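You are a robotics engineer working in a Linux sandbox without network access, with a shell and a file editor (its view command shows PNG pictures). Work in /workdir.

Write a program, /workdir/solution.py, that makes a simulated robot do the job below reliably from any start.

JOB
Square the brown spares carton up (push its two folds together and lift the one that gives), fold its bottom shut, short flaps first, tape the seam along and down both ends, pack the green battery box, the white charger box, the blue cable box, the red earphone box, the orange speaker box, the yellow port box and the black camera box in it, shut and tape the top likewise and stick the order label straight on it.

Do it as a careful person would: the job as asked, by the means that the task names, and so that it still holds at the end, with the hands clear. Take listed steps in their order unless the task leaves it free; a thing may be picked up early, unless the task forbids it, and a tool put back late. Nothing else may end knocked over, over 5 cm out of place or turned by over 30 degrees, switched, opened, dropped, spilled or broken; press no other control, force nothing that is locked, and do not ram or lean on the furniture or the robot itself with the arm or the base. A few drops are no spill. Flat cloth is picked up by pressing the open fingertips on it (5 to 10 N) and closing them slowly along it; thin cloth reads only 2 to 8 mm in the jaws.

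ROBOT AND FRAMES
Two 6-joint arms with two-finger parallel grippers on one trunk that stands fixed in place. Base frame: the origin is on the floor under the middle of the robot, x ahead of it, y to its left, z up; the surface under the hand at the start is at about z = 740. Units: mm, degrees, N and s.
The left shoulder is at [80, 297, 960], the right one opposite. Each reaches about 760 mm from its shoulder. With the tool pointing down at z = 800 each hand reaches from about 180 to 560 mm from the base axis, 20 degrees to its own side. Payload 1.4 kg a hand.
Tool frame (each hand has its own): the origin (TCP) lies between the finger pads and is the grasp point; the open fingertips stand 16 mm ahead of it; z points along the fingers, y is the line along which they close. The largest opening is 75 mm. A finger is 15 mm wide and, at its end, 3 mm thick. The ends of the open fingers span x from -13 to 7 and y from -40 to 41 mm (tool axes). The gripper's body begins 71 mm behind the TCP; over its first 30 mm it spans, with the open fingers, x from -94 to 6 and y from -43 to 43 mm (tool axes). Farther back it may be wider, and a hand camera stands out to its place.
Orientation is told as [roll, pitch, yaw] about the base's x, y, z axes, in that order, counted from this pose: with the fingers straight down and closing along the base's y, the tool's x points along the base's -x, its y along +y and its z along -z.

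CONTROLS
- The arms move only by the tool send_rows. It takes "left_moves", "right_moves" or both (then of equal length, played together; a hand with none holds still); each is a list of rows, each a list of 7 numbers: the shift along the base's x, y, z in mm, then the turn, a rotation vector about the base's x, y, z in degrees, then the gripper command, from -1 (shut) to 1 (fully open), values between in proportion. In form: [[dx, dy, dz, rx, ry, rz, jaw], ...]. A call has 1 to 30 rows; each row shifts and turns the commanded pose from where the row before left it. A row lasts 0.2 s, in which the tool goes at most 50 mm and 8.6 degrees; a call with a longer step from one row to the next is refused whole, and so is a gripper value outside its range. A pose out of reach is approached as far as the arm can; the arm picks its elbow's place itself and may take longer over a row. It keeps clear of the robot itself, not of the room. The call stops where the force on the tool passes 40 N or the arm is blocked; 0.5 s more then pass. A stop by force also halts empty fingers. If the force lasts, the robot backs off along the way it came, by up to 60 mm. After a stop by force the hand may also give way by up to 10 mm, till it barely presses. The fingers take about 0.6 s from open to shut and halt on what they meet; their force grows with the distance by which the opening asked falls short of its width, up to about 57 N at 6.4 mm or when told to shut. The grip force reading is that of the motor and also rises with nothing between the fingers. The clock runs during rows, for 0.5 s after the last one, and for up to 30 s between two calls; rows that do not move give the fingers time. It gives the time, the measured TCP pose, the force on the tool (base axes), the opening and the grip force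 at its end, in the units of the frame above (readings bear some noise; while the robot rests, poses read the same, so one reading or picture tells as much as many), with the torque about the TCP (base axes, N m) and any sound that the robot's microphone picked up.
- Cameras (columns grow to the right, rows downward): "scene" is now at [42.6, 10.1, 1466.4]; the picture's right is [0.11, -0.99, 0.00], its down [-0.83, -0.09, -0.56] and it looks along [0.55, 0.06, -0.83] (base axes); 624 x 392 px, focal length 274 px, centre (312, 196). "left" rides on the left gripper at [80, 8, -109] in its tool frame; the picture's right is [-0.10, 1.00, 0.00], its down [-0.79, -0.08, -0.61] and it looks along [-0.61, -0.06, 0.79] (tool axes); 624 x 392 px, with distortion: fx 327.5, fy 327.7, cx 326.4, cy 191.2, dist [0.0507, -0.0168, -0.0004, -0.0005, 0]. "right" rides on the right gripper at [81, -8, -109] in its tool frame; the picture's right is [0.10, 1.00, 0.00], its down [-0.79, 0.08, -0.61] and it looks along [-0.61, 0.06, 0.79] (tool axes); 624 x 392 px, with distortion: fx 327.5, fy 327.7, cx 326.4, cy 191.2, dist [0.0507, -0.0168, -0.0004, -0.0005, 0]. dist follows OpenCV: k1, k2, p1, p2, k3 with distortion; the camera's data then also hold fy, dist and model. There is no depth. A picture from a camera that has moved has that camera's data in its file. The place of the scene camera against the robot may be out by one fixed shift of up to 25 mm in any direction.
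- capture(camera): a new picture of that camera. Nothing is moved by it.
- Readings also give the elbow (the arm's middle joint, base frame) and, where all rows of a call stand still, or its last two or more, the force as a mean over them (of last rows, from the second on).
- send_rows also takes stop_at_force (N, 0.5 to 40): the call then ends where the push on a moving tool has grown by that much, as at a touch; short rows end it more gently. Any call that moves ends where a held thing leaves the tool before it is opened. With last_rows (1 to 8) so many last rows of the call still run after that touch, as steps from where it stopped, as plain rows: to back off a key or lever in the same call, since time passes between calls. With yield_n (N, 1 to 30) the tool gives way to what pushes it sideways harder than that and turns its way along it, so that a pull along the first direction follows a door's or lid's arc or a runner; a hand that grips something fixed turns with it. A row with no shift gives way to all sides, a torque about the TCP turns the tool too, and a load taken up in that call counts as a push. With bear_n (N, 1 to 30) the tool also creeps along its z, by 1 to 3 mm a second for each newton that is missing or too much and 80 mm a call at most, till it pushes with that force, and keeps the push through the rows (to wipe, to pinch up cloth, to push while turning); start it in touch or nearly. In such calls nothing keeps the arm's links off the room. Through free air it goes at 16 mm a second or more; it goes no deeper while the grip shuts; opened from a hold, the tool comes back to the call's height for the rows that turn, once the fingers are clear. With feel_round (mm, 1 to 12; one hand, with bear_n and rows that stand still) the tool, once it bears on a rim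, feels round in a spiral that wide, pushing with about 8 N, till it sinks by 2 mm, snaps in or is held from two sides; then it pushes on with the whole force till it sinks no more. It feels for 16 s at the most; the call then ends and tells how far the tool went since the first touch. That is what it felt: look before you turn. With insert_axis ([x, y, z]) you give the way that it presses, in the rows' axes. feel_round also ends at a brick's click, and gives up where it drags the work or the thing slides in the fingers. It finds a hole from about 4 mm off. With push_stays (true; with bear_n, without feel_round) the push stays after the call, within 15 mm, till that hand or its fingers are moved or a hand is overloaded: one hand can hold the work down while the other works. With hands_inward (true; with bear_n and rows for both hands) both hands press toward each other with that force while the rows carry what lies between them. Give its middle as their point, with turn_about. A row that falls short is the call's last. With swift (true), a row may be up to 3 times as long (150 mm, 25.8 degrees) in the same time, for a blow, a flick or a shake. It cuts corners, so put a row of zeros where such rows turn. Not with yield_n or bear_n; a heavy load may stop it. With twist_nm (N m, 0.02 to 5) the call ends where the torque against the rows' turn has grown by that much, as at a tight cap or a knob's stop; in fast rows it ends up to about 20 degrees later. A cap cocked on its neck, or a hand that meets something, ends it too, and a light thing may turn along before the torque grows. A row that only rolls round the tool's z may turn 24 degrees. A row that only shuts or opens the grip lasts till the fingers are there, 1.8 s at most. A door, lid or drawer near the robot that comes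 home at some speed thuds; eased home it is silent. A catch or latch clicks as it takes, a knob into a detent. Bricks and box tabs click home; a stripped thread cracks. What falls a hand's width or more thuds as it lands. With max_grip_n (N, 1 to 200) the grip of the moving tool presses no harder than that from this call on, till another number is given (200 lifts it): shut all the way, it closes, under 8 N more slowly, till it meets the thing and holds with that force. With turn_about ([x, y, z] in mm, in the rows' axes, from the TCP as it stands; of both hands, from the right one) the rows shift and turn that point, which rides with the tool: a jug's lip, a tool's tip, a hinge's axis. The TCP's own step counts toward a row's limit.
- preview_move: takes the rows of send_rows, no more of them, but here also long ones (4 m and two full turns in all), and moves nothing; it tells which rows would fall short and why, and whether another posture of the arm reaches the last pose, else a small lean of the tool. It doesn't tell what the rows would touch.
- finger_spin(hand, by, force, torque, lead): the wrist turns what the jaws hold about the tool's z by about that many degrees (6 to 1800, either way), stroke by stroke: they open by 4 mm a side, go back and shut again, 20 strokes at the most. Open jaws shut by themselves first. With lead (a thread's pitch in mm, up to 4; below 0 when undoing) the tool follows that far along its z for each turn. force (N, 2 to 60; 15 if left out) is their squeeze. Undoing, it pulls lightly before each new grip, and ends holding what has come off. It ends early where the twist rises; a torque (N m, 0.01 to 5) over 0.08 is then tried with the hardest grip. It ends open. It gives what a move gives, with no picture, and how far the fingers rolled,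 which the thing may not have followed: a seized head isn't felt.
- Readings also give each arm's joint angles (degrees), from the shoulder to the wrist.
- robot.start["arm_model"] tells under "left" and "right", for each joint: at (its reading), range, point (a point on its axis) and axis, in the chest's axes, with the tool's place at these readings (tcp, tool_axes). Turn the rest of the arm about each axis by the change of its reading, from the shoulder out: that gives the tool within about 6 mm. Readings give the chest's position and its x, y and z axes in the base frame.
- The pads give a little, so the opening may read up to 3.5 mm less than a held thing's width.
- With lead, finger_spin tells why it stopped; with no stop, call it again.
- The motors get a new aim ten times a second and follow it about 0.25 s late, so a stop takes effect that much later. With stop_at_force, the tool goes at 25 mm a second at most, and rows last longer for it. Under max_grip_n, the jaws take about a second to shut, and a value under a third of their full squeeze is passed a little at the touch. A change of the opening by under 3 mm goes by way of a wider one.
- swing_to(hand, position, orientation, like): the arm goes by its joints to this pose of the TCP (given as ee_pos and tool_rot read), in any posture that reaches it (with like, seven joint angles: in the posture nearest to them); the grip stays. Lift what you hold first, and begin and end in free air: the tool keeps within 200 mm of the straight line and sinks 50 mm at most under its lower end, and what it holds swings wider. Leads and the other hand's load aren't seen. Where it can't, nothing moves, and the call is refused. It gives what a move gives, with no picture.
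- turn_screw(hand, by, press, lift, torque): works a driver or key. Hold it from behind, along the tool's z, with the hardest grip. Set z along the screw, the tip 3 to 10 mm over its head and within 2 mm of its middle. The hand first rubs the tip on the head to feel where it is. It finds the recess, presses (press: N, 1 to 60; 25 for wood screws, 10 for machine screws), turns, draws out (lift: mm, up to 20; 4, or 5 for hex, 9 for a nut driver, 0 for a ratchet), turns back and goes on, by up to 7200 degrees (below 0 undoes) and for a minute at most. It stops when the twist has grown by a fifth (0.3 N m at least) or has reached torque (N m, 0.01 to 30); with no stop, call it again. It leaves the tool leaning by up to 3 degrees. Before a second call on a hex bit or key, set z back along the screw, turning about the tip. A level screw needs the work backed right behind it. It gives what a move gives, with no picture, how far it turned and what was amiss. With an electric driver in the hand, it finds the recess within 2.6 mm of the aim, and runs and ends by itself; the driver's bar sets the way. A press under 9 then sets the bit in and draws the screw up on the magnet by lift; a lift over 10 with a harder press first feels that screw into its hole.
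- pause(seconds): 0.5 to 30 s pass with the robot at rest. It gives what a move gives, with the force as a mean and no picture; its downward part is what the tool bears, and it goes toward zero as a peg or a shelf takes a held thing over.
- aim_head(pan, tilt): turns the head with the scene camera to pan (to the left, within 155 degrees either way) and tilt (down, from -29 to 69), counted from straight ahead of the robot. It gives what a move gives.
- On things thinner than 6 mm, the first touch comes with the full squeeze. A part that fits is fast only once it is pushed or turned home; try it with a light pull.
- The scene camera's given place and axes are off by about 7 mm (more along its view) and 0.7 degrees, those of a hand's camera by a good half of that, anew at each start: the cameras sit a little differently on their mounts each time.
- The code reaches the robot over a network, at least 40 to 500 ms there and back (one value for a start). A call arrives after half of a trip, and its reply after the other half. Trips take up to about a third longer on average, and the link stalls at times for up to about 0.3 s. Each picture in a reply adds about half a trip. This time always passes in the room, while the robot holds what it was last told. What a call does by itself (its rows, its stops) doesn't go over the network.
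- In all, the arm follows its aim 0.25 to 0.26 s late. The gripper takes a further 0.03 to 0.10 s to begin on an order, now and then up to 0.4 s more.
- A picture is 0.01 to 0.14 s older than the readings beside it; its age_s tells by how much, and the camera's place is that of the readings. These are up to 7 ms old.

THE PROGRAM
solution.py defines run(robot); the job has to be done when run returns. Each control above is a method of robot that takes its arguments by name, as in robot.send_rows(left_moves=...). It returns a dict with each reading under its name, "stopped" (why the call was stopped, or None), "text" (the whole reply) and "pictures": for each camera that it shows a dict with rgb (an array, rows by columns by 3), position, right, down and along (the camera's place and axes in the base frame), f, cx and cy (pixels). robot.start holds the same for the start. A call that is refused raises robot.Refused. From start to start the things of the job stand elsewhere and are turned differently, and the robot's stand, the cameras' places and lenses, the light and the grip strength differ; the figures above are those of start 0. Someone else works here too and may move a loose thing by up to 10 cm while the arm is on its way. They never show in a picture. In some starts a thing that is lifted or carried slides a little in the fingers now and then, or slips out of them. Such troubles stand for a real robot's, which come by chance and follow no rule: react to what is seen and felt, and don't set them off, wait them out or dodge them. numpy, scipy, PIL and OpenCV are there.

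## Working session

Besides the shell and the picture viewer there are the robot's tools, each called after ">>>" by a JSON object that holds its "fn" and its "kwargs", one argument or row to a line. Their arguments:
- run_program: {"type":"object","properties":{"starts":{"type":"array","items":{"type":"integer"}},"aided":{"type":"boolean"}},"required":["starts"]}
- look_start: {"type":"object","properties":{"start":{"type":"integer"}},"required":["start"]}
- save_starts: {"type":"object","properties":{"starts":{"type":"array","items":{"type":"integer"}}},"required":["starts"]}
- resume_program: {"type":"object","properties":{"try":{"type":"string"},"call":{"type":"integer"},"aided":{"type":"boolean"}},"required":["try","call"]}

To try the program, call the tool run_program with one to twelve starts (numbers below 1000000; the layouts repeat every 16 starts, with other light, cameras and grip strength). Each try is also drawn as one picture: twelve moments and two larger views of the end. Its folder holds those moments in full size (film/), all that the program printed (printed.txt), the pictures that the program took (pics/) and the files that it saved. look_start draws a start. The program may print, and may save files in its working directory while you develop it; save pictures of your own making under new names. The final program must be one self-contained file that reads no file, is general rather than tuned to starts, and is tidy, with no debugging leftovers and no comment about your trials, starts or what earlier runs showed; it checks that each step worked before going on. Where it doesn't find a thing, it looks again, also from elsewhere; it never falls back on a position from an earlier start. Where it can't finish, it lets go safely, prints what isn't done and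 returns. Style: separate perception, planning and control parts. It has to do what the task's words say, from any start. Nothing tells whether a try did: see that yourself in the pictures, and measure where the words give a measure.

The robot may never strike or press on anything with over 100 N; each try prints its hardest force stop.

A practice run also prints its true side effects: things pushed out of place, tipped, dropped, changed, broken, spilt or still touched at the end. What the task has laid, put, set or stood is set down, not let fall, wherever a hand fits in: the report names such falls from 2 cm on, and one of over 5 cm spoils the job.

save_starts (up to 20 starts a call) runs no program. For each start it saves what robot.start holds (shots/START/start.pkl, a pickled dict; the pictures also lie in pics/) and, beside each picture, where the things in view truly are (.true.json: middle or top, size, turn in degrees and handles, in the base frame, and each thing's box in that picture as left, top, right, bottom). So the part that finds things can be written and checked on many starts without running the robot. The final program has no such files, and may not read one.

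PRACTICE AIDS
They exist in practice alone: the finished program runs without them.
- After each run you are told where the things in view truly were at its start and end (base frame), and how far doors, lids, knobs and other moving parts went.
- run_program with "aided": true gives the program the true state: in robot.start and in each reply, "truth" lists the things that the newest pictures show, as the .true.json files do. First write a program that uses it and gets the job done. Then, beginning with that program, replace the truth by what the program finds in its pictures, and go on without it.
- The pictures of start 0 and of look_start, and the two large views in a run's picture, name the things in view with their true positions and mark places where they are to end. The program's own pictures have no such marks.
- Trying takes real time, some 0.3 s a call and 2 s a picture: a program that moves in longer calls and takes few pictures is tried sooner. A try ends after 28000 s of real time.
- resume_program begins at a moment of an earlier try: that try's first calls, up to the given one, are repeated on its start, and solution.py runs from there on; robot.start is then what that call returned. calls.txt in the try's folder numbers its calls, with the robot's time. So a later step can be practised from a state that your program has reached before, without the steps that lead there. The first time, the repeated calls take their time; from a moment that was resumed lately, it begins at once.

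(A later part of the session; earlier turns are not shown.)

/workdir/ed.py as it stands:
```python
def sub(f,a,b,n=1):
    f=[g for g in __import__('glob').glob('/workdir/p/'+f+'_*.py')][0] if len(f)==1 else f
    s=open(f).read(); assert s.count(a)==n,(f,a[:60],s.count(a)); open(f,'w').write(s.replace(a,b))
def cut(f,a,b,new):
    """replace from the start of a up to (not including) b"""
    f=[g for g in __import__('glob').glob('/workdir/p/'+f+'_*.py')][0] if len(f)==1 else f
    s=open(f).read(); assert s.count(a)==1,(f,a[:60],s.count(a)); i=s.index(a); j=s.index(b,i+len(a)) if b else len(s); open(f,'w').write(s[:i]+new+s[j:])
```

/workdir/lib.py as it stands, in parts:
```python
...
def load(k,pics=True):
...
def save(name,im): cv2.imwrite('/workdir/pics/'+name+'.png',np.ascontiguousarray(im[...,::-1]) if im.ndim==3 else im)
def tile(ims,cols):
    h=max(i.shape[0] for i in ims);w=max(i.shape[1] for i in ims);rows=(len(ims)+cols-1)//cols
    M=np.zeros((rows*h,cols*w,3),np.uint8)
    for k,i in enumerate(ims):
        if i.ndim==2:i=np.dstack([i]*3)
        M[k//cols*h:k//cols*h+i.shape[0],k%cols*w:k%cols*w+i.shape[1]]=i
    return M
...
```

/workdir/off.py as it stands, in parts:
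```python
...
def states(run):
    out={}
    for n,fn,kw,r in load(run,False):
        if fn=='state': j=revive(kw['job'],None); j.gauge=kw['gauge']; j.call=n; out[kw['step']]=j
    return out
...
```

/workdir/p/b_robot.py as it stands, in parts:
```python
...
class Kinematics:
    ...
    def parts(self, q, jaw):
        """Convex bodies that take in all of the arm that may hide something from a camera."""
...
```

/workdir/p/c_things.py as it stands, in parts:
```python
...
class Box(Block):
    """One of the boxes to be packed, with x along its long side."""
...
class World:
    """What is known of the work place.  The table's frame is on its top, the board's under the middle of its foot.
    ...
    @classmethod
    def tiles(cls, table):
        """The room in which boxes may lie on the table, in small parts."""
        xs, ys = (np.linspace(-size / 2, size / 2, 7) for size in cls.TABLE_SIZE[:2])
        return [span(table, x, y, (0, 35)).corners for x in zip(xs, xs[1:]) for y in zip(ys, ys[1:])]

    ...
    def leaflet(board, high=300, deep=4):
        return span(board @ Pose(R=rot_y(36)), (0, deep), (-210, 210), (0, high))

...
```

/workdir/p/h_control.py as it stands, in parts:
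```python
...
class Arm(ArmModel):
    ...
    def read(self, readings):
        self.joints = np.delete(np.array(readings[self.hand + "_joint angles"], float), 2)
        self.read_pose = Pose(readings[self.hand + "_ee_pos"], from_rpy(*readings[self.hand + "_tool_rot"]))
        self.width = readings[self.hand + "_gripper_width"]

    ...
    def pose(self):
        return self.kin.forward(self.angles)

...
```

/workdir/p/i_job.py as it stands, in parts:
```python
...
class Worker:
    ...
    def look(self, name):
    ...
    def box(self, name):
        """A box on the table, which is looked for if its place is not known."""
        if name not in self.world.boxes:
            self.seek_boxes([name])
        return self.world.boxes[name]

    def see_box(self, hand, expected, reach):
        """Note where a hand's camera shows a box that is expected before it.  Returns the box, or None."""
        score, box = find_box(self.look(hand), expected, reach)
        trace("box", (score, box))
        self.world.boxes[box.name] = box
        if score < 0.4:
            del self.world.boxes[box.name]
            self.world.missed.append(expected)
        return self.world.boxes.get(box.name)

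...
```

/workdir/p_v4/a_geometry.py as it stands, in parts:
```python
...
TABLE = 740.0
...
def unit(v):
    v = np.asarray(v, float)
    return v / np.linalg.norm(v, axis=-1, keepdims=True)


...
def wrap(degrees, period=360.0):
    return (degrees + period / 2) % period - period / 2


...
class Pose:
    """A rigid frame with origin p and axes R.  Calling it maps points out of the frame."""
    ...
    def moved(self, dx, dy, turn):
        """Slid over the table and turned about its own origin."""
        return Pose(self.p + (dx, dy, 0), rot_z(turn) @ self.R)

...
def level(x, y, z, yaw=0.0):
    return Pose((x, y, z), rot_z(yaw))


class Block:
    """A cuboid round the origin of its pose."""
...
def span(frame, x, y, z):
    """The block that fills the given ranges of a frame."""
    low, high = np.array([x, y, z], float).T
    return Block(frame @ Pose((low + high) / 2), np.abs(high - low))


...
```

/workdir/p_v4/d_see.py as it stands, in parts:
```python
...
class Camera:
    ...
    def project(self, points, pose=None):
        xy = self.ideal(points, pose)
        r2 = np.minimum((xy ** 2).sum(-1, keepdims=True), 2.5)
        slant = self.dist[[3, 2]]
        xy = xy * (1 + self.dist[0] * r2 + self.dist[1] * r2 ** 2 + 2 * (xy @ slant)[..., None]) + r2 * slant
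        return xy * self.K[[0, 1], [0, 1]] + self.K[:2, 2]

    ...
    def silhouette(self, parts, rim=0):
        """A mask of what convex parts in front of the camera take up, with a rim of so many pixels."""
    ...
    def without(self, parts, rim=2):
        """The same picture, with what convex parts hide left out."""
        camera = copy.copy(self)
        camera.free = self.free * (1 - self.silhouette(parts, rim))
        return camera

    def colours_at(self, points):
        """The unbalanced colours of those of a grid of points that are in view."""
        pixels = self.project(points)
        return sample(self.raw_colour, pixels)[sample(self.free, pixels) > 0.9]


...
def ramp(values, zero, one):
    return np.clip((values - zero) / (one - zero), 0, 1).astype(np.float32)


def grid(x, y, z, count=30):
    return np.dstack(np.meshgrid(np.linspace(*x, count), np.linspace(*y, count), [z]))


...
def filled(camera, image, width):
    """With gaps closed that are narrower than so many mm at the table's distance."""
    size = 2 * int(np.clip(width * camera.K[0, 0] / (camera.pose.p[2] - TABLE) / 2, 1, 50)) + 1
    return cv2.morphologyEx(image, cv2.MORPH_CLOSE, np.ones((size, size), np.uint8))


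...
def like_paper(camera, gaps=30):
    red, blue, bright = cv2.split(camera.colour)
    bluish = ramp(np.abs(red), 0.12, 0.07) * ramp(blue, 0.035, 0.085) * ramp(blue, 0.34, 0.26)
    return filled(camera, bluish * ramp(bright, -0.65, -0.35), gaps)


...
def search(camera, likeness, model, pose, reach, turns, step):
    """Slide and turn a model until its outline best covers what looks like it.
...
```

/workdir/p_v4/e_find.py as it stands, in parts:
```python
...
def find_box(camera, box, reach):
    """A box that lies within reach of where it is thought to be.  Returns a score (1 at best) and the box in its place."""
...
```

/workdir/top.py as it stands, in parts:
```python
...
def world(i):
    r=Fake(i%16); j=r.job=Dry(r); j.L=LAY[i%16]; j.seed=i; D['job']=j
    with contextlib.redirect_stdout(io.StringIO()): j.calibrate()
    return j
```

```bash
cd /workdir && grep -n "like_paper\|def filled" p/*.py; grep -n "def filled" -A14 p/d_see.py; grep -n "def like_paper" -A22 p/d_see.py; grep -n "def box_cue\|def box_evidence\|def find_box\b\|def find_box(" -A40 p/e_find.py | head -120; cat w49.py
```

```text
p/d_see.py:85:def filled(camera, image, width):
p/d_see.py:101:def like_paper(camera, gaps=30):
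p/d_see.py:109:    return like_paper(camera, 10)
p/d_see.py:140:        return like_paper(camera)
p/e_find.py:93:    paper = like_paper(camera) * camera.silhouette([World.top(table).corners])
85:def filled(camera, image, width):
86-    """With gaps closed that are narrower than so many mm at the table's distance."""
87-    size = 2 * int(np.clip(width * camera.K[0, 0] / (camera.pose.p[2] - TABLE) / 2, 1, 50)) + 1
88-    return cv2.morphologyEx(image, cv2.MORPH_CLOSE, np.ones((size, size), np.uint8))
89-
90-
91-def like_card(camera):
92-    red, blue, _ = cv2.split(camera.colour)
93-    return ramp(red - blue, 0.1, 0.27) * ramp(red + 0.35 * blue, 0.0, 0.05) * ramp(blue + 0.3 * red, 0.0, -0.05)
94-
95-
96-def like_table(camera):
97-    red, blue, bright = cv2.split(camera.colour)
98-    return ramp(np.abs(red + 0.15 * blue), 0.04, 0.015) * ramp(np.abs(blue + 0.02), 0.1, 0.06) * ramp(bright, -0.9, -0.6)
99-
101:def like_paper(camera, gaps=30):
102-    red, blue, bright = cv2.split(camera.colour)
103-    bluish = ramp(np.abs(red), 0.12, 0.07) * ramp(blue, 0.035, 0.085) * ramp(blue, 0.34, 0.26)
104-    return filled(camera, bluish * ramp(bright, -0.65, -0.35), gaps)
105-
106-
107-def like_label(camera):
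108-    """With its print filled in, but not the rim of its feeder."""
109-    return like_paper(camera, 10)
110-
111-
112-def like_hue(camera, hue):
113-    red, blue, _ = cv2.split(camera.colour)
114-    along, across = red * cos(hue) + blue * sin(hue), blue * cos(hue) - red * sin(hue)
115-    weakest = 0.3 if 260 < hue < 330 else 0.14
116-    return ramp(along, weakest, weakest + 0.16) * ramp(np.abs(across) - 0.2 * along, 0.09, 0.03)
117-
118-
119-def like_gun(camera):
120-    return filled(camera, np.maximum(like_hue(camera, 0), like_hue(camera, TAPE_HUE)), 12)
121-
122-
123-def like_orange(camera):
121:def find_box(camera, box, reach):
122-    """A box that lies within reach of where it is thought to be.  Returns a score (1 at best) and the box in its place."""
123-    def parts(pose):
124-        return [box.at(pose).corners]
125-    seen, pose = like_box(camera, box), box.pose
126-    if reach > 40:
127-        pose = search(camera, seen, parts, pose, reach, range(0, 180, 30), 4)[1]
128-    score, pose = search(camera, seen, parts, Pose(pose.p, box.pose.R), 10 if reach > 40 else reach, range(-90, 90, 5), 1.5)
129-    x, _ = fit([camera], lambda _: seen, lambda x: parts(pose.moved(*x)), (3, 3, 4), (4, 3, 2))
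130-    return score, box.at(pose.moved(*x))
131-
132-
133-def find_boxes(camera, world, names):
134-    """Those of the named boxes that show on the table, other than where they were missed before the last time."""
135-    known = [World.leaflet(world.board), Label.feeder(world.feeder), Gun.blocks(world.gun)[2], *world.boxes.values()]
136-    camera = camera.without([block.corners for block in known] + Label.parts(world.feeder) + world.carton.parts() + Gun.parts(world.gun))
137-    camera.free *= camera.silhouette(World.tiles(world.table), 1)
138-    found = {}
139-    for name in sorted(names, key=lambda name: name in ("white", "black")):
140-        taken = [box.corners for box in [*found.values(), *[box for box in world.missed[:-1] if box.name == name]]]
141-        score, box = find_box(camera.without(taken), Box(name, world.table.shifted(UP * Box.SIZES[name][2] / 2)), 500)
142-        trace("boxes", (score, box))
143-        if score > 0.5:
144-            found[name] = box
145-    return found
146-
147-
148-def find_packed(camera, lid, box, others):
149-    """A box that lies anywhere on its level in the open carton, whose walls tint the light.  Returns a score and the box in its place."""
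150-    inside = span(lid, (-Carton.LONG / 2, Carton.LONG / 2), (-Carton.WIDE / 2, Carton.WIDE / 2), (-Carton.HIGH, -40))
151-    camera.free *= camera.silhouette([inside.corners])
152-    camera.tint = np.median(camera.raw_colour[camera.free > 0], axis=0) - CARD_COLOUR
153-    return find_box(camera.without([lid(other.corners) for other in others]), box, 200)
154-
155-
156-def tape_share(camera, lid, start, end):
157-    """How much of a line in the lid's frame shows tape, which is redder than the card beside it, or else glossy."""
158-    points = np.linspace(start, end, 40) + np.outer((-52, -44, -6, 0, 6, 44, 52), (0, 1, 0))[:, None]
159-    colours = sample(camera.colour, camera.project(lid(points)))
160-    red, blue, bright = (colours[2:5].mean(0) - colours[[0, 1, 5, 6]].mean(0)).T
161-    return (red + 0.3 * np.abs(blue) + 0.15 * np.maximum(bright, 0) > 0.045).mean()
import pickle,sys
from off import *
from lib import save,tile
def one(o):
    run,n,c,t,board=o; T=level(*t['centre'],t['yaw']+90); ex=Box('white',T.moved(4,-4,3))
    s,b=find_box(c,ex,30); out=[s,np.linalg.norm((b.pose.p-T.p)[:2]),abs(wrap(b.pose.yaw-T.yaw,180))]
    px=c.project(Box('white',T).corners); ok=t['tilt']<5 and 0<px.mean(0)[0]<624 and 0<px.mean(0)[1]<392
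    im=c.rgb.copy(); L=np.uint8(255*like_box(c,ex)*c.free); L=np.dstack([L,L,np.maximum(L,np.uint8(120*(1-c.free)))])
    for I in (im,L): cv2.polylines(I,[cv2.convexHull(np.int32(c.project(b.corners)))],True,(255,0,0))
    x,y=np.int32(np.clip(px.mean(0),90,(534,302))); im=np.ascontiguousarray(np.hstack([I[y-90:y+90,x-90:x+90] for I in (im,L)]))
    cv2.putText(im,'%s #%d %.2f %d %d'%(run,n,*out),(2,172),0,.45,(255,255,0),1)
    return run,n,out,ok,im
if __name__=='__main__':
    from multiprocessing import Pool
    R=[r for r in Pool(2).map(one,pickle.load(open('white.pkl','rb'))) if r[3]]
    B=[r for r in R if r[2][1]>6.5 or r[2][2]>5 or r[2][0]<.55]; print(len(R),len(B),np.round(np.percentile([r[2] for r in R],(5,50,90),axis=0),2))
    save('o',tile([r[4] for r in B[:20]],4))
```

```bash
cd /workdir && sed -n 123,150p p/d_see.py; grep -n "^def search" -A40 p/d_see.py; grep -n "^def fit" -A30 p/d_see.py; cat w48.py
```

```text
def like_orange(camera):
    """Card is as red only where it is much darker."""
    red, blue, bright = cv2.split(camera.colour)
    return ramp(red + 0.25 * np.clip(bright, -0.8, 0), 0.15, 0.23) * ramp(blue + 0.2 * red, 0.0, -0.08)


def like_black(camera):
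    """Darker than what is round it.  From near by it also shows bluer than a shadow."""
    red, blue, bright = cv2.split(camera.colour)
    dark = ramp(np.minimum(filled(camera, bright, 80), 0.1) - bright, 0.2, 0.5)
    least = np.interp(camera.pose.p[2] - TABLE, (450, 700), (0.02, -0.35))
    return dark * ramp(np.abs(red), 0.2, 0.13) * ramp(blue, least, least + 0.06) * ramp(blue, 0.45, 0.35)


def like_box(camera, box):
    """With its print and its bar code filled in."""
    if box.name == "white":
        return like_paper(camera)
    like = {"orange": like_orange, "black": like_black}.get(box.name) or partial(like_hue, hue=HUES[box.name])
    steepness = abs(unit(camera.pose.p - box.pose.p)[2])
    return filled(camera, like(camera) * camera.free, 28 * steepness)


def search(camera, likeness, model, pose, reach, turns, step):
    """Slide and turn a model until its outline best covers what looks like it.

    model(pose) gives convex parts.  Returns the score (1 at best) and the pose.
    """
146:def search(camera, likeness, model, pose, reach, turns, step):
147-    """Slide and turn a model until its outline best covers what looks like it.
148-
149-    model(pose) gives convex parts.  Returns the score (1 at best) and the pose.
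150-    """
151-    height = pose.p[2]
152-    outlines = [[camera.cast(part, height)[:, :2] - pose.p[:2] for part in model(pose.moved(0, 0, turn))] for turn in turns]
153-    rim = 4
154-    half = int(max(np.abs(part).max() for parts in outlines for part in parts) / step) + rim + 1
155-    slide = int(reach / step)
156-    line = np.arange(-half - slide, half + slide + 1) * step
157-    pixels = camera.project(pose.p + np.dstack([*np.meshgrid(line, line), np.zeros((len(line),) * 2)]))
158-    evidence = sample((2 * likeness - 1) * camera.free, pixels)
159-    best = (-np.inf, pose)
160-    for turn, parts in zip(turns, outlines):
161-        inside = np.zeros((2 * half + 1,) * 2, np.uint8)
162-        for part in parts:
163-            cv2.fillConvexPoly(inside, cv2.convexHull(np.int32((part / step + half) * 16)), 1, shift=4)
164-        around = cv2.dilate(inside, cv2.getStructuringElement(cv2.MORPH_ELLIPSE, (2 * rim + 1,) * 2)) - inside
165-        template = 0.7 * inside / inside.sum() - 0.3 * around / around.sum()
166-        _, score, _, at = cv2.minMaxLoc(cv2.matchTemplate(evidence, template.astype(np.float32), cv2.TM_CCORR))
167-        if score > best[0]:
168-            best = (score, pose.moved((at[0] - slide) * step, (at[1] - slide) * step, turn))
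169-    return best
170-
171-
172-class Outline:
173-    """Points along a model's outline in one picture, each paired with the nearest matching border there."""
174-
175-    def __init__(self, camera, likeness, parts, reach):
176-        self.camera = camera
177-        corners = np.vstack(parts)
178-        ends, share = self.rim_points(camera, parts)
179-        points = corners[ends[:, 0]] + share[:, None] * (corners[ends[:, 1]] - corners[ends[:, 0]])
180-        pixels = camera.project(points)
181-        along = unit(camera.project(points + 0.01 * (corners[ends[:, 1]] - corners[ends[:, 0]])) - pixels)
182-        normals = along[:, ::-1] * (1, -1)
183-        shift, shown, found = self.borders(camera, likeness, pixels, normals, reach)
184-        self.shown = shown.sum()
185-        self.ends, self.share, self.normals = ends[found], share[found, None], normals[found]
186-        self.targets = (pixels + normals * shift[:, None])[found]
258:def fit(cameras, likeness, model, spread, reaches=(8, 4, 3, 2)):
259-    """Fit the values x of model(x), a list of convex parts, to pictures.
260-
261-    Returns x and the share of the visible outline that lies on a border of the wanted colour.
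262-    """
263-    spread = np.array(spread, float)
264-    x = np.zeros(len(spread))
265-    maps = [likeness(camera) for camera in cameras]
266-    for reach in reaches:
267-        outlines = [Outline(camera, seen, model(x), reach) for camera, seen in zip(cameras, maps)]
268-
269-        def misses(values):
270-            corners = np.vstack(model(values))
271-            return np.concatenate([outline.misses(corners) for outline in outlines])
272-
273-        x = refine(misses, x, spread, max(reach / 4, 0.6))
274-    return x, (np.abs(misses(x)) < 1.5).sum() / max(sum(outline.shown for outline in outlines), 10)
275-
276-
import sys,glob,re,pickle
from off import *
def one(run):
    out=[]
    try:
        ns=[int(m[1]) for l in open('runs/'+run.replace('_','_start')+'/trace.txt') if (m:=re.match(r'#(\d+) \d+s box \(\S+ whi\S+\(e',l))]
        if not ns: return out
        C=cams(run); j=states(run)[2]
    except Exception as e: return out
    for n in ns:
        c=C.get(n); t=c and c.truth.get('white charger box')
        if t: out.append((run,n,c,t,j.world.board))
    return out
if __name__=='__main__':
    from multiprocessing import Pool
    R=[p.split('/')[1].replace('start','') for p in sorted(glob.glob('runs/0[6-9]*_*'))]
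    O=sum(Pool(2).map(one,R),[]); pickle.dump(O,open('white.pkl','wb')); print(len(O),O[0][3])
```

```bash
cd /workdir && head -12 off.py; cat > w50.py <<'E'
import pickle,sys
from off import *
import off
G=find_box.__globals__
def mk(kind):
    def lb(camera,box):
        st=abs(unit(camera.pose.p-box.pose.p)[2])
        red,blue,bright=cv2.split(camera.colour)
        if kind=='old': return like_paper(camera)
        if kind=='st': return like_paper(camera,28*st)
        if kind=='st2': return like_paper(camera,28*st*st)
        if kind=='st20': return like_paper(camera,20*st)
    return lb
K=['old','st','st2','st20']
def one(o):
    run,n,c,t,board=o; T=level(*t['centre'],t['yaw']+90); ex=Box('white',T.moved(4,-4,3))
    px=c.project(Box('white',T).corners); ok=t['tilt']<5 and 0<px.mean(0)[0]<624 and 0<px.mean(0)[1]<392
    if not ok: return None
    out=[]
    for k in K:
        G['like_box']=mk(k)
        s,b=find_box(c,ex,30); out.append([s,np.linalg.norm((b.pose.p-T.p)[:2]),abs(wrap(b.pose.yaw-T.yaw,180))])
    return run,n,np.array(out),abs(unit(c.pose.p-T.p)[2])
if __name__=='__main__':
    from multiprocessing import Pool
    R=[r for r in Pool(2).map(one,pickle.load(open('white.pkl','rb'))) if r]
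    A=np.array([r[2] for r in R])
    for i,k in enumerate(K): print(k,(A[:,i,2]>5).sum(),(A[:,i,0]<.5).sum(),np.round(np.percentile(A[:,i],(5,50,90),axis=0),2).tolist())
    for r in R:
        if (r[2][:,2]>5).any() or (r[2][:,0]<.5).any(): print(r[0],r[1],round(r[3],2),np.round(r[2],1).tolist())
E
OMP_NUM_THREADS=1 timeout 500 python3 w50.py | head -40
```

```text
# offline access to logged runs: cams(run) -> {call: Camera(.name,.truth)}, states(run) -> {step:(call,job)}
from plib import *
import plib
FIRST=0;LAST=99;SNAP={};SKIP=();LIMIT=1e9
_s=open('/workdir/dev.py').read().replace('def trace(','def trace_dev(').replace('Worker.look=look','')
exec(_s,plib.__dict__)
from plib import *
def cams(run):
    out={}
    for n,fn,kw,r in load(run):
        if fn=='capture': last=r
        elif fn=='camera':
old 10 0 [[0.62, 0.47, 0.04], [0.86, 2.57, 0.44], [0.92, 10.55, 1.15]]
st 7 2 [[0.63, 0.49, 0.03], [0.88, 2.54, 0.42], [0.92, 9.18, 1.02]]
st2 5 5 [[0.61, 0.49, 0.03], [0.88, 2.55, 0.42], [0.92, 9.12, 1.13]]
st20 6 3 [[0.61, 0.49, 0.04], [0.88, 2.52, 0.43], [0.92, 9.12, 1.14]]
064_49 353 0.42 [[0.6, 13.5, 23.8], [0.6, 8.3, 2.7], [0.6, 8.4, 3.7], [0.6, 8.1, 2.2]]
064_49 355 0.43 [[0.6, 14.0, 36.5], [0.6, 42.7, 53.5], [0.5, 46.4, 81.5], [0.5, 45.9, 81.6]]
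064_49 367 0.37 [[0.7, 27.3, 74.0], [0.7, 2.0, 10.0], [0.7, 2.6, 9.3], [0.7, 2.5, 9.4]]
064_58 294 0.63 [[0.5, 10.6, 5.9], [0.5, 8.8, 0.1], [0.5, 8.8, 0.1], [0.5, 8.8, 0.1]]
070_65 317 0.44 [[0.7, 10.3, 23.7], [0.7, 10.4, 22.9], [0.7, 3.3, 1.0], [0.7, 8.3, 18.3]]
070_65 319 0.45 [[0.6, 6.5, 51.1], [0.7, 6.2, 49.2], [0.7, 4.2, 0.8], [0.7, 4.1, 0.9]]
079_106 346 0.68 [[0.5, 19.7, 13.1], [0.6, 4.8, 0.1], [0.6, 4.8, 0.2], [0.6, 4.8, 0.2]]
079_113 324 0.41 [[0.6, 9.6, 18.5], [0.5, 43.6, 69.7], [0.5, 45.0, 29.3], [0.5, 43.9, 69.6]]
079_113 326 0.37 [[0.6, 12.1, 9.9], [0.5, 43.1, 68.1], [0.4, 47.5, 67.3], [0.4, 43.3, 68.2]]
079_113 328 0.45 [[0.6, 16.0, 43.1], [0.6, 41.9, 51.9], [0.4, 39.9, 8.8], [0.5, 47.3, 56.3]]
```

```bash
cd /workdir && cat > w51.py <<'E'
import pickle,sys
from off import *
from lib import save,tile
O=[o for o in pickle.load(open('white.pkl','rb')) if (o[0],o[1]) in (('079_113',324),('079_113',328),('064_49',355),('070_65',319))]
T_=[]
for run,n,c,t,board in O:
    T=level(*t['centre'],t['yaw']+90); px=c.project(Box('white',T).corners)
    x,y=np.int32(np.clip(px.mean(0),70,(554,322)))
    red,blue,bright=cv2.split(c.colour)
    ims=[c.rgb.copy()]+[np.dstack([np.uint8(np.clip(v,0,1)*255)]*3) for v in (blue*4,bright+0.8,like_paper(c,1))]
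    for I in ims[3:]: cv2.polylines(I,[cv2.convexHull(np.int32(px))],True,(255,0,0))
    T_+=[cv2.resize(I[y-70:y+70,x-70:x+70],None,fx=2,fy=2) for I in ims]
save('o',tile(T_,4))
E
OMP_NUM_THREADS=1 timeout 500 python3 w51.py | head -40
```

```text
(no output)
```

View /workdir/pics/o.png

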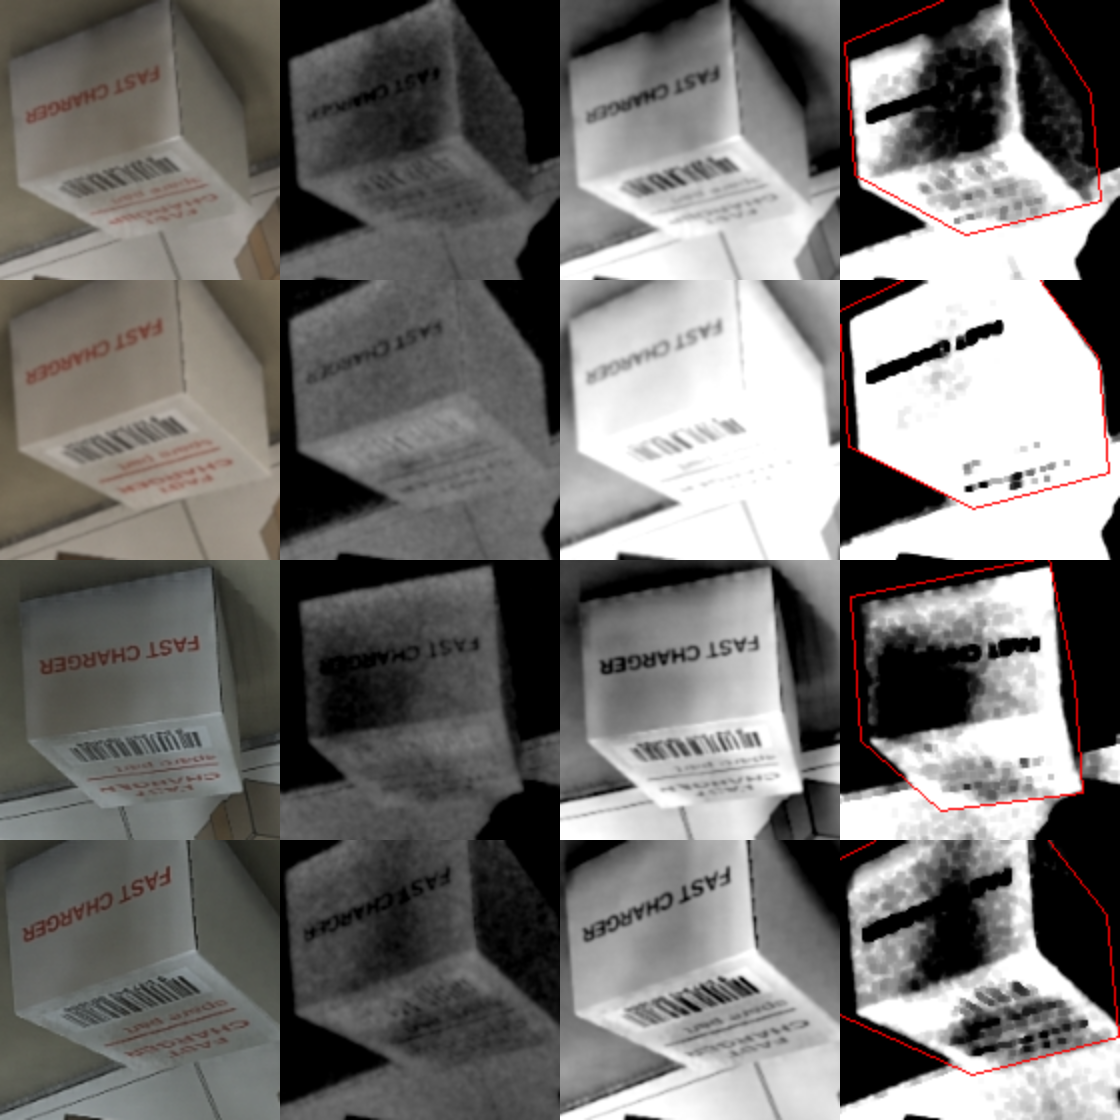

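```bash
cd /workdir && grep -n "def silhouette" -A14 p/d_see.py; grep -n "def without" -A8 p/d_see.py; cat > w50.py <<'E'
import pickle,sys,copy
from off import *
import off
G=find_box.__globals__
def mk(kind):
    def lb(camera,box):
        st=abs(unit(camera.pose.p-box.pose.p)[2])
        red,blue,bright=cv2.split(camera.colour)
        lo=kind[1]
        bl=ramp(np.abs(red), 0.12, 0.07) * ramp(blue, lo, lo+0.05) * ramp(blue, 0.34, 0.26)*ramp(bright, -0.65, -0.35)
        return filled(camera,bl*camera.free,28*st)
    return lb
K=[(1,0.035),(1,0.015),(1,0.0),(1,-0.015)]
def one(o):
    run,n,c,t,board=o; T=level(*t['centre'],t['yaw']+90); ex=Box('white',T.moved(4,-4,3))
    px=c.project(Box('white',T).corners); ok=t['tilt']<5 and 0<px.mean(0)[0]<624 and 0<px.mean(0)[1]<392
    if not ok: return None
    table=TB[run]
    c.free=c.free*c.silhouette([Block(table,(630,980,1)).corners])
    out=[]
    for k in K:
        G['like_box']=mk(k)
        s,b=find_box(c,ex,30); out.append([s,np.linalg.norm((b.pose.p-T.p)[:2]),abs(wrap(b.pose.yaw-T.yaw,180))])
    return run,n,np.array(out),abs(unit(c.pose.p-T.p)[2])
O=pickle.load(open('white.pkl','rb'))
import os
if os.path.exists('tb.pkl'): TB=pickle.load(open('tb.pkl','rb'))
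else:
    TB={r:states(r)[2][1].world.table if isinstance(states(r)[2],tuple) else states(r)[2].world.table for r in {o[0] for o in O}}; pickle.dump(TB,open('tb.pkl','wb'))
if __name__=='__main__':
    from multiprocessing import Pool
    R=[r for r in Pool(2).map(one,O) if r]
    A=np.array([r[2] for r in R])
    for i,k in enumerate(K): print(k,(A[:,i,2]>5).sum(),(A[:,i,0]<.5).sum(),np.round(np.percentile(A[:,i],(5,50,90),axis=0),2).tolist())
    for r in R:
        if (r[2][:,2]>5).any() or (r[2][:,0]<.5).any(): print(r[0],r[1],round(r[3],2),np.round(r[2],1).tolist())
E
OMP_NUM_THREADS=1 timeout 550 python3 w50.py | head -30
```

```text
43:    def silhouette(self, parts, rim=0):
44-        """A mask of what convex parts in front of the camera take up, with a rim of so many pixels."""
45-        mask = np.zeros_like(self.free)
46-        for part in parts:
47-            if self.pose.inv()(part)[:, 2].min() > 20:
48-                hull = cv2.convexHull(np.clip(self.project(part), -3000, 3000).round().astype(np.int32))
49-                cv2.fillConvexPoly(mask, hull, 1)
50-                cv2.polylines(mask, [hull], True, 1, 2 * rim + 1)
51-        return mask
52-
53-    def without(self, parts, rim=2):
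54-        """The same picture, with what convex parts hide left out."""
55-        camera = copy.copy(self)
56-        camera.free = self.free * (1 - self.silhouette(parts, rim))
57-        return camera
53:    def without(self, parts, rim=2):
54-        """The same picture, with what convex parts hide left out."""
55-        camera = copy.copy(self)
56-        camera.free = self.free * (1 - self.silhouette(parts, rim))
57-        return camera
58-
59-    def colours_at(self, points):
60-        """The unbalanced colours of those of a grid of points that are in view."""
61-        pixels = self.project(points)
(1, 0.035) 66 67 [[0.0, 0.59, 0.06], [0.25, 29.38, 44.3], [0.91, 42.8, 87.0]]
(1, 0.015) 66 66 [[0.0, 0.65, 0.06], [0.25, 29.39, 44.07], [0.91, 42.8, 87.0]]
(1, 0.0) 67 67 [[0.0, 0.67, 0.06], [0.23, 29.39, 46.5], [0.86, 42.8, 87.0]]
(1, -0.015) 69 68 [[0.0, 0.77, 0.09], [0.22, 33.09, 51.45], [0.76, 42.8, 87.0]]
061_44 36 0.81 [[0.0, 42.8, 87.0], [0.0, 42.8, 87.0], [0.0, 42.8, 87.0], [0.0, 42.8, 87.0]]
063_44 92 0.82 [[0.0, 42.8, 87.0], [0.0, 42.8, 87.0], [0.0, 42.8, 87.0], [0.0, 42.8, 87.0]]
064_48 307 0.67 [[0.0, 42.8, 87.0], [0.0, 42.8, 87.0], [0.0, 42.8, 87.0], [0.0, 42.8, 87.0]]
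064_48 319 0.64 [[0.0, 42.8, 87.0], [0.0, 42.8, 87.0], [0.0, 42.8, 87.0], [0.0, 42.8, 87.0]]
064_49 353 0.42 [[0.0, 42.8, 87.0], [0.0, 42.8, 87.0], [0.0, 42.8, 87.0], [0.0, 42.8, 87.0]]
064_49 355 0.43 [[0.0, 42.8, 87.0], [0.0, 42.8, 87.0], [0.0, 42.8, 87.0], [0.0, 42.8, 87.0]]
064_49 367 0.37 [[0.5, 0.6, 1.6], [0.5, 0.9, 1.0], [0.5, 8.9, 6.0], [0.4, 19.3, 15.9]]
064_49 369 0.86 [[0.0, 42.8, 87.0], [0.0, 42.8, 87.0], [0.0, 42.8, 87.0], [0.0, 42.8, 87.0]]
064_49 371 0.93 [[0.6, 2.6, 1.1], [0.6, 2.5, 1.1], [0.5, 2.3, 1.2], [0.5, 23.4, 12.0]]
064_49 383 0.93 [[0.8, 4.0, 0.7], [0.8, 4.0, 0.7], [0.7, 3.9, 0.8], [0.6, 6.1, 5.4]]
064_51 381 0.93 [[0.0, 42.8, 87.0], [0.0, 42.8, 87.0], [0.0, 42.8, 87.0], [0.0, 42.8, 87.0]]
064_55 36 0.91 [[0.0, 42.8, 87.0], [0.0, 42.8, 87.0], [0.0, 42.8, 87.0], [0.0, 42.8, 87.0]]
064_56 306 0.9 [[0.0, 42.8, 87.0], [0.0, 42.8, 87.0], [0.0, 42.8, 87.0], [0.0, 42.8, 87.0]]
064_57 36 0.91 [[0.0, 42.8, 87.0], [0.0, 42.8, 87.0], [0.0, 42.8, 87.0], [0.0, 42.8, 87.0]]
064_57 48 0.91 [[0.0, 42.8, 87.0], [0.0, 42.8, 87.0], [0.0, 42.8, 87.0], [0.0, 42.8, 87.0]]
064_57 315 0.91 [[0.0, 42.8, 87.0], [0.0, 42.8, 87.0], [0.0, 42.8, 87.0], [0.0, 42.8, 87.0]]
064_58 294 0.63 [[0.0, 42.8, 87.0], [0.0, 42.8, 87.0], [0.0, 42.8, 87.0], [0.0, 42.8, 87.0]]
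070_60 36 0.79 [[0.0, 42.8, 87.0], [0.0, 42.8, 87.0], [0.0, 42.8, 87.0], [0.0, 42.8, 87.0]]
070_60 49 0.77 [[0.0, 42.8, 87.0], [0.0, 42.8, 87.0], [0.0, 42.8, 87.0], [0.0, 42.8, 87.0]]
070_61 51 0.93 [[0.0, 42.8, 87.0], [0.0, 42.8, 87.0], [0.0, 42.8, 87.0], [0.0, 42.8, 87.0]]
070_62 333 0.92 [[0.0, 42.8, 87.0], [0.0, 42.8, 87.0], [0.0, 42.8, 87.0], [0.0, 42.8, 87.0]]
070_63 36 0.92 [[0.0, 42.8, 87.0], [0.0, 42.8, 87.0], [0.0, 42.8, 87.0], [0.0, 42.8, 87.0]]
070_64 313 0.65 [[0.0, 42.8, 87.0], [0.0, 42.8, 87.0], [0.0, 42.8, 87.0], [0.0, 42.8, 87.0]]
070_64 326 0.63 [[0.0, 42.8, 87.0], [0.0, 42.8, 87.0], [0.0, 42.8, 87.0], [0.0, 42.8, 87.0]]
070_65 317 0.44 [[0.0, 42.8, 87.0], [0.0, 42.8, 87.0], [0.0, 42.8, 87.0], [0.0, 42.8, 87.0]]
070_65 319 0.45 [[0.0, 42.8, 87.0], [0.0, 42.8, 87.0], [0.0, 42.8, 87.0], [0.0, 42.8, 87.0]]
```

```bash
cd /workdir && sed -n 1,42p p/d_see.py; sed -n 59,84p p/d_see.py
```

```text
# ======================================================================================================
# Perception: pictures, and fitting models to them
# ======================================================================================================

class Camera:
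    """A picture with its lens and its place (x right, y down, z along the view)."""

    def __init__(self, picture):
        self.rgb = picture["rgb"].astype(np.float32)
        self.K = np.array([[picture["f"], 0, picture["cx"] - 0.5], [0, picture.get("fy", picture["f"]), picture["cy"] - 0.5], [0, 0, 1]])
        self.dist = np.array(picture.get("dist", np.zeros(5)), float)
        self.pose = Pose(picture["position"], axes_along(picture["along"], picture["right"]))
        self.tint = np.zeros(3)
        self.free = np.ones(self.rgb.shape[:2], np.float32)

    @cached_property
    def raw_colour(self):
        r, g, b = np.log(cv2.GaussianBlur(self.rgb, (0, 0), 0.7) + 3).transpose(2, 0, 1)
        return np.dstack([r - g, b - g, (r + g + b) / 3])

    @property
    def colour(self):
        """Redness, blueness and brightness of each pixel, as logarithms, counted from the table's."""
        return self.raw_colour - self.tint.astype(np.float32)

    def ideal(self, points, pose=None):
        """Points as a pinhole of focal length one would show them."""
        local = (pose or self.pose).inv()(points)
        return local[..., :2] / np.maximum(local[..., 2:], 1.0)

    def project(self, points, pose=None):
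        xy = self.ideal(points, pose)
        r2 = np.minimum((xy ** 2).sum(-1, keepdims=True), 2.5)
        slant = self.dist[[3, 2]]
        xy = xy * (1 + self.dist[0] * r2 + self.dist[1] * r2 ** 2 + 2 * (xy @ slant)[..., None]) + r2 * slant
        return xy * self.K[[0, 1], [0, 1]] + self.K[:2, 2]

    def cast(self, points, height):
        """Where the lines of sight through points meet a level plane."""
        rays = points - self.pose.p
        return self.pose.p + rays * (height - self.pose.p[2]) / np.minimum(rays[..., 2:], -1.0)

    def colours_at(self, points):
        """The unbalanced colours of those of a grid of points that are in view."""
        pixels = self.project(points)
        return sample(self.raw_colour, pixels)[sample(self.free, pixels) > 0.9]


def sample(image, pixels):
    pixels = pixels.astype(np.float32)
    return cv2.remap(image, pixels[..., 0], pixels[..., 1], cv2.INTER_LINEAR)


def ramp(values, zero, one):
    return np.clip((values - zero) / (one - zero), 0, 1).astype(np.float32)


def grid(x, y, z, count=30):
    return np.dstack(np.meshgrid(np.linspace(*x, count), np.linspace(*y, count), [z]))


# Each of the following tells, from 0 to 1, how much each pixel of a picture looks like something.

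CARD_COLOUR = vec(0.16, -0.18, -0.3)
HUES = {"red": 7, "blue": 122, "green": 200, "yellow": 275}
TAPE_HUE = 310
```

```bash
cd /workdir && python3 - <<'E'
s=open('w50.py').read()
s=s.replace("c.silhouette([Block(table,(630,980,1)).corners])","c.silhouette([span(table,x,y,(-10,-9)).corners for x in zip(XS,XS[1:]) for y in zip(YS,YS[1:])]);c=c.without([World.leaflet(board).corners])").replace("def one(o):","XS,YS=np.linspace(-325,325,7),np.linspace(-500,500,7)\ndef one(o):")
open('w50.py','w').write(s)
E
OMP_NUM_THREADS=1 timeout 550 python3 w50.py | head -24
```

```text
(1, 0.035) 3 7 [[0.51, 0.51, 0.04], [0.86, 2.55, 0.45], [0.92, 8.89, 1.09]]
(1, 0.015) 3 5 [[0.55, 0.57, 0.02], [0.85, 2.56, 0.42], [0.92, 8.91, 1.1]]
(1, 0.0) 2 4 [[0.52, 0.6, 0.05], [0.79, 2.61, 0.4], [0.88, 8.74, 1.13]]
(1, -0.015) 8 12 [[0.48, 0.74, 0.07], [0.68, 3.23, 0.4], [0.8, 11.65, 1.86]]
064_49 353 0.42 [[0.4, 8.1, 2.4], [0.5, 8.4, 4.7], [0.5, 8.0, 1.9], [0.5, 7.9, 1.9]]
064_49 355 0.43 [[0.4, 14.3, 16.3], [0.5, 8.1, 1.6], [0.6, 8.5, 1.8], [0.5, 8.4, 1.8]]
064_49 367 0.37 [[0.5, 0.9, 1.2], [0.6, 2.0, 1.1], [0.5, 4.6, 7.8], [0.5, 15.1, 19.2]]
064_49 369 0.86 [[0.5, 1.9, 1.4], [0.5, 2.1, 1.1], [0.4, 2.8, 0.8], [0.4, 14.0, 0.2]]
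064_49 371 0.93 [[0.7, 2.6, 1.1], [0.7, 2.6, 1.1], [0.6, 2.5, 1.1], [0.5, 9.4, 16.5]]
064_58 294 0.63 [[0.5, 8.8, 0.1], [0.7, 8.8, 0.1], [0.7, 8.8, 0.0], [0.8, 8.8, 0.0]]
070_65 317 0.44 [[0.5, 2.6, 5.0], [0.5, 2.7, 5.1], [0.5, 2.6, 1.2], [0.5, 10.3, 22.7]]
070_65 319 0.45 [[0.6, 3.3, 1.6], [0.6, 3.2, 1.6], [0.6, 3.2, 1.6], [0.6, 12.4, 44.6]]
073_89 49 0.91 [[0.6, 3.2, 0.2], [0.5, 3.3, 0.3], [0.5, 3.3, 0.4], [0.5, 19.6, 74.3]]
073_89 318 0.91 [[0.5, 2.6, 0.2], [0.6, 2.6, 0.0], [0.5, 2.6, 0.2], [0.5, 10.6, 0.2]]
079_105 46 0.92 [[0.6, 3.7, 0.5], [0.6, 3.8, 0.5], [0.5, 3.9, 0.5], [0.5, 15.9, 67.6]]
079_105 318 0.92 [[0.5, 2.2, 0.8], [0.5, 2.2, 0.6], [0.5, 2.3, 0.6], [0.5, 2.9, 0.7]]
079_109 51 0.93 [[0.9, 1.0, 0.2], [0.8, 1.1, 0.2], [0.6, 1.2, 0.1], [0.5, 10.3, 83.0]]
079_109 72 0.92 [[0.9, 0.4, 0.4], [0.8, 0.5, 0.4], [0.6, 0.7, 0.5], [0.5, 2.2, 3.0]]
079_113 324 0.41 [[0.3, 2.6, 2.9], [0.4, 3.6, 5.0], [0.5, 0.4, 4.9], [0.5, 1.6, 4.8]]
079_113 326 0.37 [[0.1, 4.3, 3.8], [0.2, 4.3, 3.6], [0.3, 4.7, 2.4], [0.4, 5.4, 0.4]]
079_113 328 0.45 [[0.3, 5.6, 16.3], [0.5, 5.4, 16.2], [0.5, 4.4, 16.8], [0.5, 9.8, 45.1]]
```

```bash
cd /workdir && grep -n "def tint_round" -B12 -A16 p/e_find.py; python3 - <<'E'
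s=open('w50.py').read()
s=s.replace("        lo=kind[1]\n","""        pts=level(*box.pose.p[:2],TABLE)(grid((-110,110),(-110,110),0)); cs=camera.without([box.corners],4).colours_at(pts)-camera.tint
        cs=cs[(np.abs(cs[:,0])<.08)&(np.abs(cs[:,1])<.15)]
        tb=np.median(cs[:,1]) if len(cs)>10 else 0
        lo=kind[1]+tb; TBL.append(tb)
""").replace("lo+0.05","lo+kind[0]").replace("K=[(1,0.035),(1,0.015),(1,0.0),(1,-0.015)]","TBL=[]\nK=[(.05,0.04),(.05,0.025),(.04,0.02),(.03,0.035)]").replace("np.array(out),abs(unit(c.pose.p-T.p)[2])","np.array(out),TBL[-1]")
open('w50.py','w').write(s)
E
OMP_NUM_THREADS=1 timeout 550 python3 w50.py | head -24
```

```text
7-    x, quality = fit(cameras, likeness, lambda x: model(pose.moved(*x)), (15, 15, 10))
8-    return pose.moved(*x), quality
9-
10-
11-def table_tint(camera):
12-    """The table's colour: the commonest pale one in front of the robot."""
13-    colours = camera.colours_at(grid((350, 700), (-480, 350), TABLE, 80))
14-    colours = colours[(np.abs(colours[:, 0] - colours[:, 1] - 0.15) < 0.2) & (colours[:, 2] > np.median(colours[:, 2]) - 0.4)]
15-    near = np.abs(colours[::20, None, :2] - colours[:, :2]).max(-1) < 0.025
16-    return np.median(colours[near[near.sum(1).argmax()]], axis=0)
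17-
18-
19:def tint_round(camera, ground):
20-    """The table's colour, as it shows round the flat carton."""
21-    band = ground(grid((-180, 180), (-340, 170), 0, 80))
22-    return np.median(camera.without(flat_parts(ground)).colours_at(band), axis=0)
23-
24-
25-def card_tint(cameras, ground):
26-    """What the table's colour must be for one camera, judged by its pictures of the flat carton."""
27-    patch = ground(grid((-100, 100), (-250, 80), 10))
28-    return np.median(np.vstack([camera.colours_at(patch) for camera in cameras]), axis=0) - CARD_COLOUR
29-
30-
31-def flat_parts(ground):
32-    return Carton.lying(ground, Carton.FLAT).parts()
33-
34-
35-def find_flat_carton(camera):
(0.05, 0.04) 1 4 [[0.54, 0.52, 0.05], [0.87, 2.51, 0.45], [0.92, 8.8, 1.09]]
(0.05, 0.025) 1 3 [[0.55, 0.57, 0.02], [0.87, 2.51, 0.42], [0.92, 8.9, 1.1]]
(0.04, 0.02) 3 3 [[0.55, 0.61, 0.02], [0.86, 2.55, 0.42], [0.91, 8.92, 1.14]]
(0.03, 0.035) 2 3 [[0.55, 0.59, 0.02], [0.88, 2.51, 0.44], [0.93, 8.91, 1.11]]
064_49 367 0.02 [[0.4, 0.9, 1.1], [0.5, 0.9, 1.2], [0.6, 0.9, 1.2], [0.5, 0.8, 1.3]]
064_49 369 0.01 [[0.5, 1.9, 1.4], [0.5, 1.9, 1.4], [0.5, 1.9, 1.4], [0.5, 1.9, 1.4]]
070_65 317 -0.02 [[0.5, 2.6, 5.0], [0.5, 2.6, 1.3], [0.5, 2.5, 1.3], [0.6, 2.6, 1.3]]
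079_113 324 -0.04 [[0.5, 0.7, 4.6], [0.5, 1.4, 4.9], [0.5, 8.6, 22.3], [0.5, 1.6, 3.9]]
079_113 326 -0.04 [[0.3, 4.6, 2.4], [0.4, 5.4, 0.5], [0.4, 6.2, 29.3], [0.4, 6.0, 29.3]]
079_113 328 -0.05 [[0.5, 4.1, 1.7], [0.5, 11.0, 45.3], [0.5, 8.2, 49.1], [0.6, 11.3, 45.2]]
```

```bash
cd /workdir && cp -r p p_v5 && cat > e1.py <<'E'
from ed import *
sub('d','''def like_paper(camera, gaps=30):
    red, blue, bright = cv2.split(camera.colour)
    bluish = ramp(np.abs(red), 0.12, 0.07) * ramp(blue, 0.035, 0.085) * ramp(blue, 0.34, 0.26)
    return filled(camera, bluish * ramp(bright, -0.65, -0.35), gaps)
''','''def like_white(camera):
    red, blue, bright = cv2.split(camera.colour)
    return ramp(np.abs(red), 0.12, 0.07) * ramp(blue, 0.035, 0.085) * ramp(blue, 0.34, 0.26) * ramp(bright, -0.65, -0.35)


def like_paper(camera, gaps=30):
    return filled(camera, like_white(camera), gaps)
''')
sub('d','''    if box.name == "white":
        return like_paper(camera)
    like = {"orange": like_orange, "black": like_black}.get''','''    like = {"white": like_white, "orange": like_orange, "black": like_black}.get''')
sub('c','''    def tiles(cls, table):
        """The room in which boxes may lie on the table, in small parts."""''','''    def tiles(cls, table, heights):
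        """The room between two heights over the table, in small parts."""''')
sub('c','span(table, x, y, (0, 35))','span(table, x, y, heights)')
sub('e','World.tiles(world.table), 1)','World.tiles(world.table, (0, 35)), 1)')
sub('e','''    score, pose = search(camera, seen, parts, Pose(pose.p, box.pose.R), 10 if reach > 40 else reach, range(-90, 90, 5), 1.5)
''','''    turned, unturned = (search(camera, seen, parts, Pose(pose.p, box.pose.R), 10 if reach > 40 else reach, turns, 1.5)
                        for turns in (range(15, 170, 5), range(-10, 15, 5)))
    score, pose = turned if turned[0] > unturned[0] + 0.03 * (reach <= 40) else unturned
''')
sub('e','''def find_boxes(camera''','''def find_near_box(camera, world, box, reach):
    """A box before a hand's camera.  A white one stands out only against the table, and only by a little."""
    if box.name == "white":
        camera = camera.without([World.leaflet(world.board).corners])
        camera.free *= camera.silhouette(World.tiles(world.table, (-10, -9)))
        round_it = camera.without([box.corners], 4).colours_at(level(*box.pose.p[:2], TABLE)(grid((-110, 110), (-110, 110), 0)))
        blues = [blue for red, blue, _ in round_it - camera.tint if abs(red) < 0.08 and abs(blue) < 0.15]
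        camera.tint = camera.tint + (0, np.median(blues + [0.0] * 10), 0)
    score, box = find_box(camera, box, reach)
    shown = camera.silhouette([box.corners])
    return score / max((shown * camera.free).sum() / (shown.sum() + 1), 0.65), box


def find_boxes(camera''')
sub('i','find_box(self.look(hand), expected, reach)','find_near_box(self.look(hand), self.world, expected, reach)')
E
PYTHONPATH=. python3 e1.py; cat plib.py | head; cat > w50.py <<'E'
import pickle,sys,copy
from off import *
def one(o):
    run,n,c,t,board=o; T=level(*t['centre'],t['yaw']+90)
    px=c.project(Box('white',T).corners); ok=t['tilt']<5 and 0<px.mean(0)[0]<624 and 0<px.mean(0)[1]<392
    if not ok: return None
    w=World(); w.table=TB[run]; w.board=board
    out=[]
    for d in ((4,-4,3),(-8,8,35),(0,6,90)):
        s,b=find_near_box(c,w,Box('white',T.moved(*d)),30); out.append([s,np.linalg.norm((b.pose.p-T.p)[:2]),abs(wrap(b.pose.yaw-T.yaw,180))])
    return run,n,np.array(out)
O=pickle.load(open('white.pkl','rb'));TB=pickle.load(open('tb.pkl','rb'))
if __name__=='__main__':
    from multiprocessing import Pool
    R=[r for r in Pool(2).map(one,O) if r]
    A=np.array([r[2] for r in R]); print(Box.SIZES)
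    for i in range(3): print((A[:,i,2]>5).sum(),(A[:,i,0]<.5).sum(),np.round(np.percentile(A[:,i],(5,50,90),axis=0),2).tolist())
    for r in R:
        if (r[2][:,2]>5).any() or (r[2][:,0]<.5).any(): print(r[0],r[1],np.round(r[2],2).tolist())
E
OMP_NUM_THREADS=1 timeout 550 python3 w50.py | head -24; grep -ln "find_boxes" w*.py
```

```text
import pickle, glob, cv2, numpy as np, time
np.set_printoptions(precision=1,suppress=True,linewidth=200)
for _f in sorted(glob.glob('/workdir/p/[a-z]_*.py')): exec(compile(open(_f).read(),_f,'exec'))
from lib import rundir,load,save,tile,truth,shot,shot_truth
def tagged(run):
    out=[];tag=None
    for n,fn,kw,r in load(run):
        if fn=='note': tag=kw.get('k')
        elif fn=='capture':
            for c,p in r['pictures'].items(): r['n']=n; out.append((tag,c,Camera(p),r)); tag=None
{'green': (72, 54, 18), 'white': (62, 46, 34), 'blue': (76, 40, 24), 'red': (58, 52, 28), 'orange': (56, 44, 26), 'yellow': (52, 42, 20), 'black': (48, 38, 22)}
1 1 [[0.66, 0.51, 0.05], [0.88, 2.5, 0.42], [0.92, 8.8, 1.1]]
2 0 [[0.67, 0.56, 0.05], [0.91, 2.5, 0.42], [0.94, 8.9, 0.87]]
2 1 [[0.65, 0.54, 0.03], [0.9, 2.45, 0.4], [0.94, 8.89, 0.89]]
064_49 353 [[0.66, 8.45, 4.68], [0.63, 6.76, 5.6], [0.64, 7.72, 7.9]]
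070_65 317 [[0.65, 2.63, 5.06], [0.68, 2.25, 4.47], [0.66, 2.02, 4.52]]
070_65 319 [[0.71, 3.17, 1.64], [0.7, 3.12, 1.66], [0.61, 17.56, 38.9]]
079_113 326 [[0.47, 4.61, 2.57], [0.51, 5.03, 1.36], [0.48, 5.36, 0.38]]
079_113 328 [[0.6, 4.12, 1.73], [0.56, 11.8, 40.38], [0.61, 4.12, 1.72]]
```

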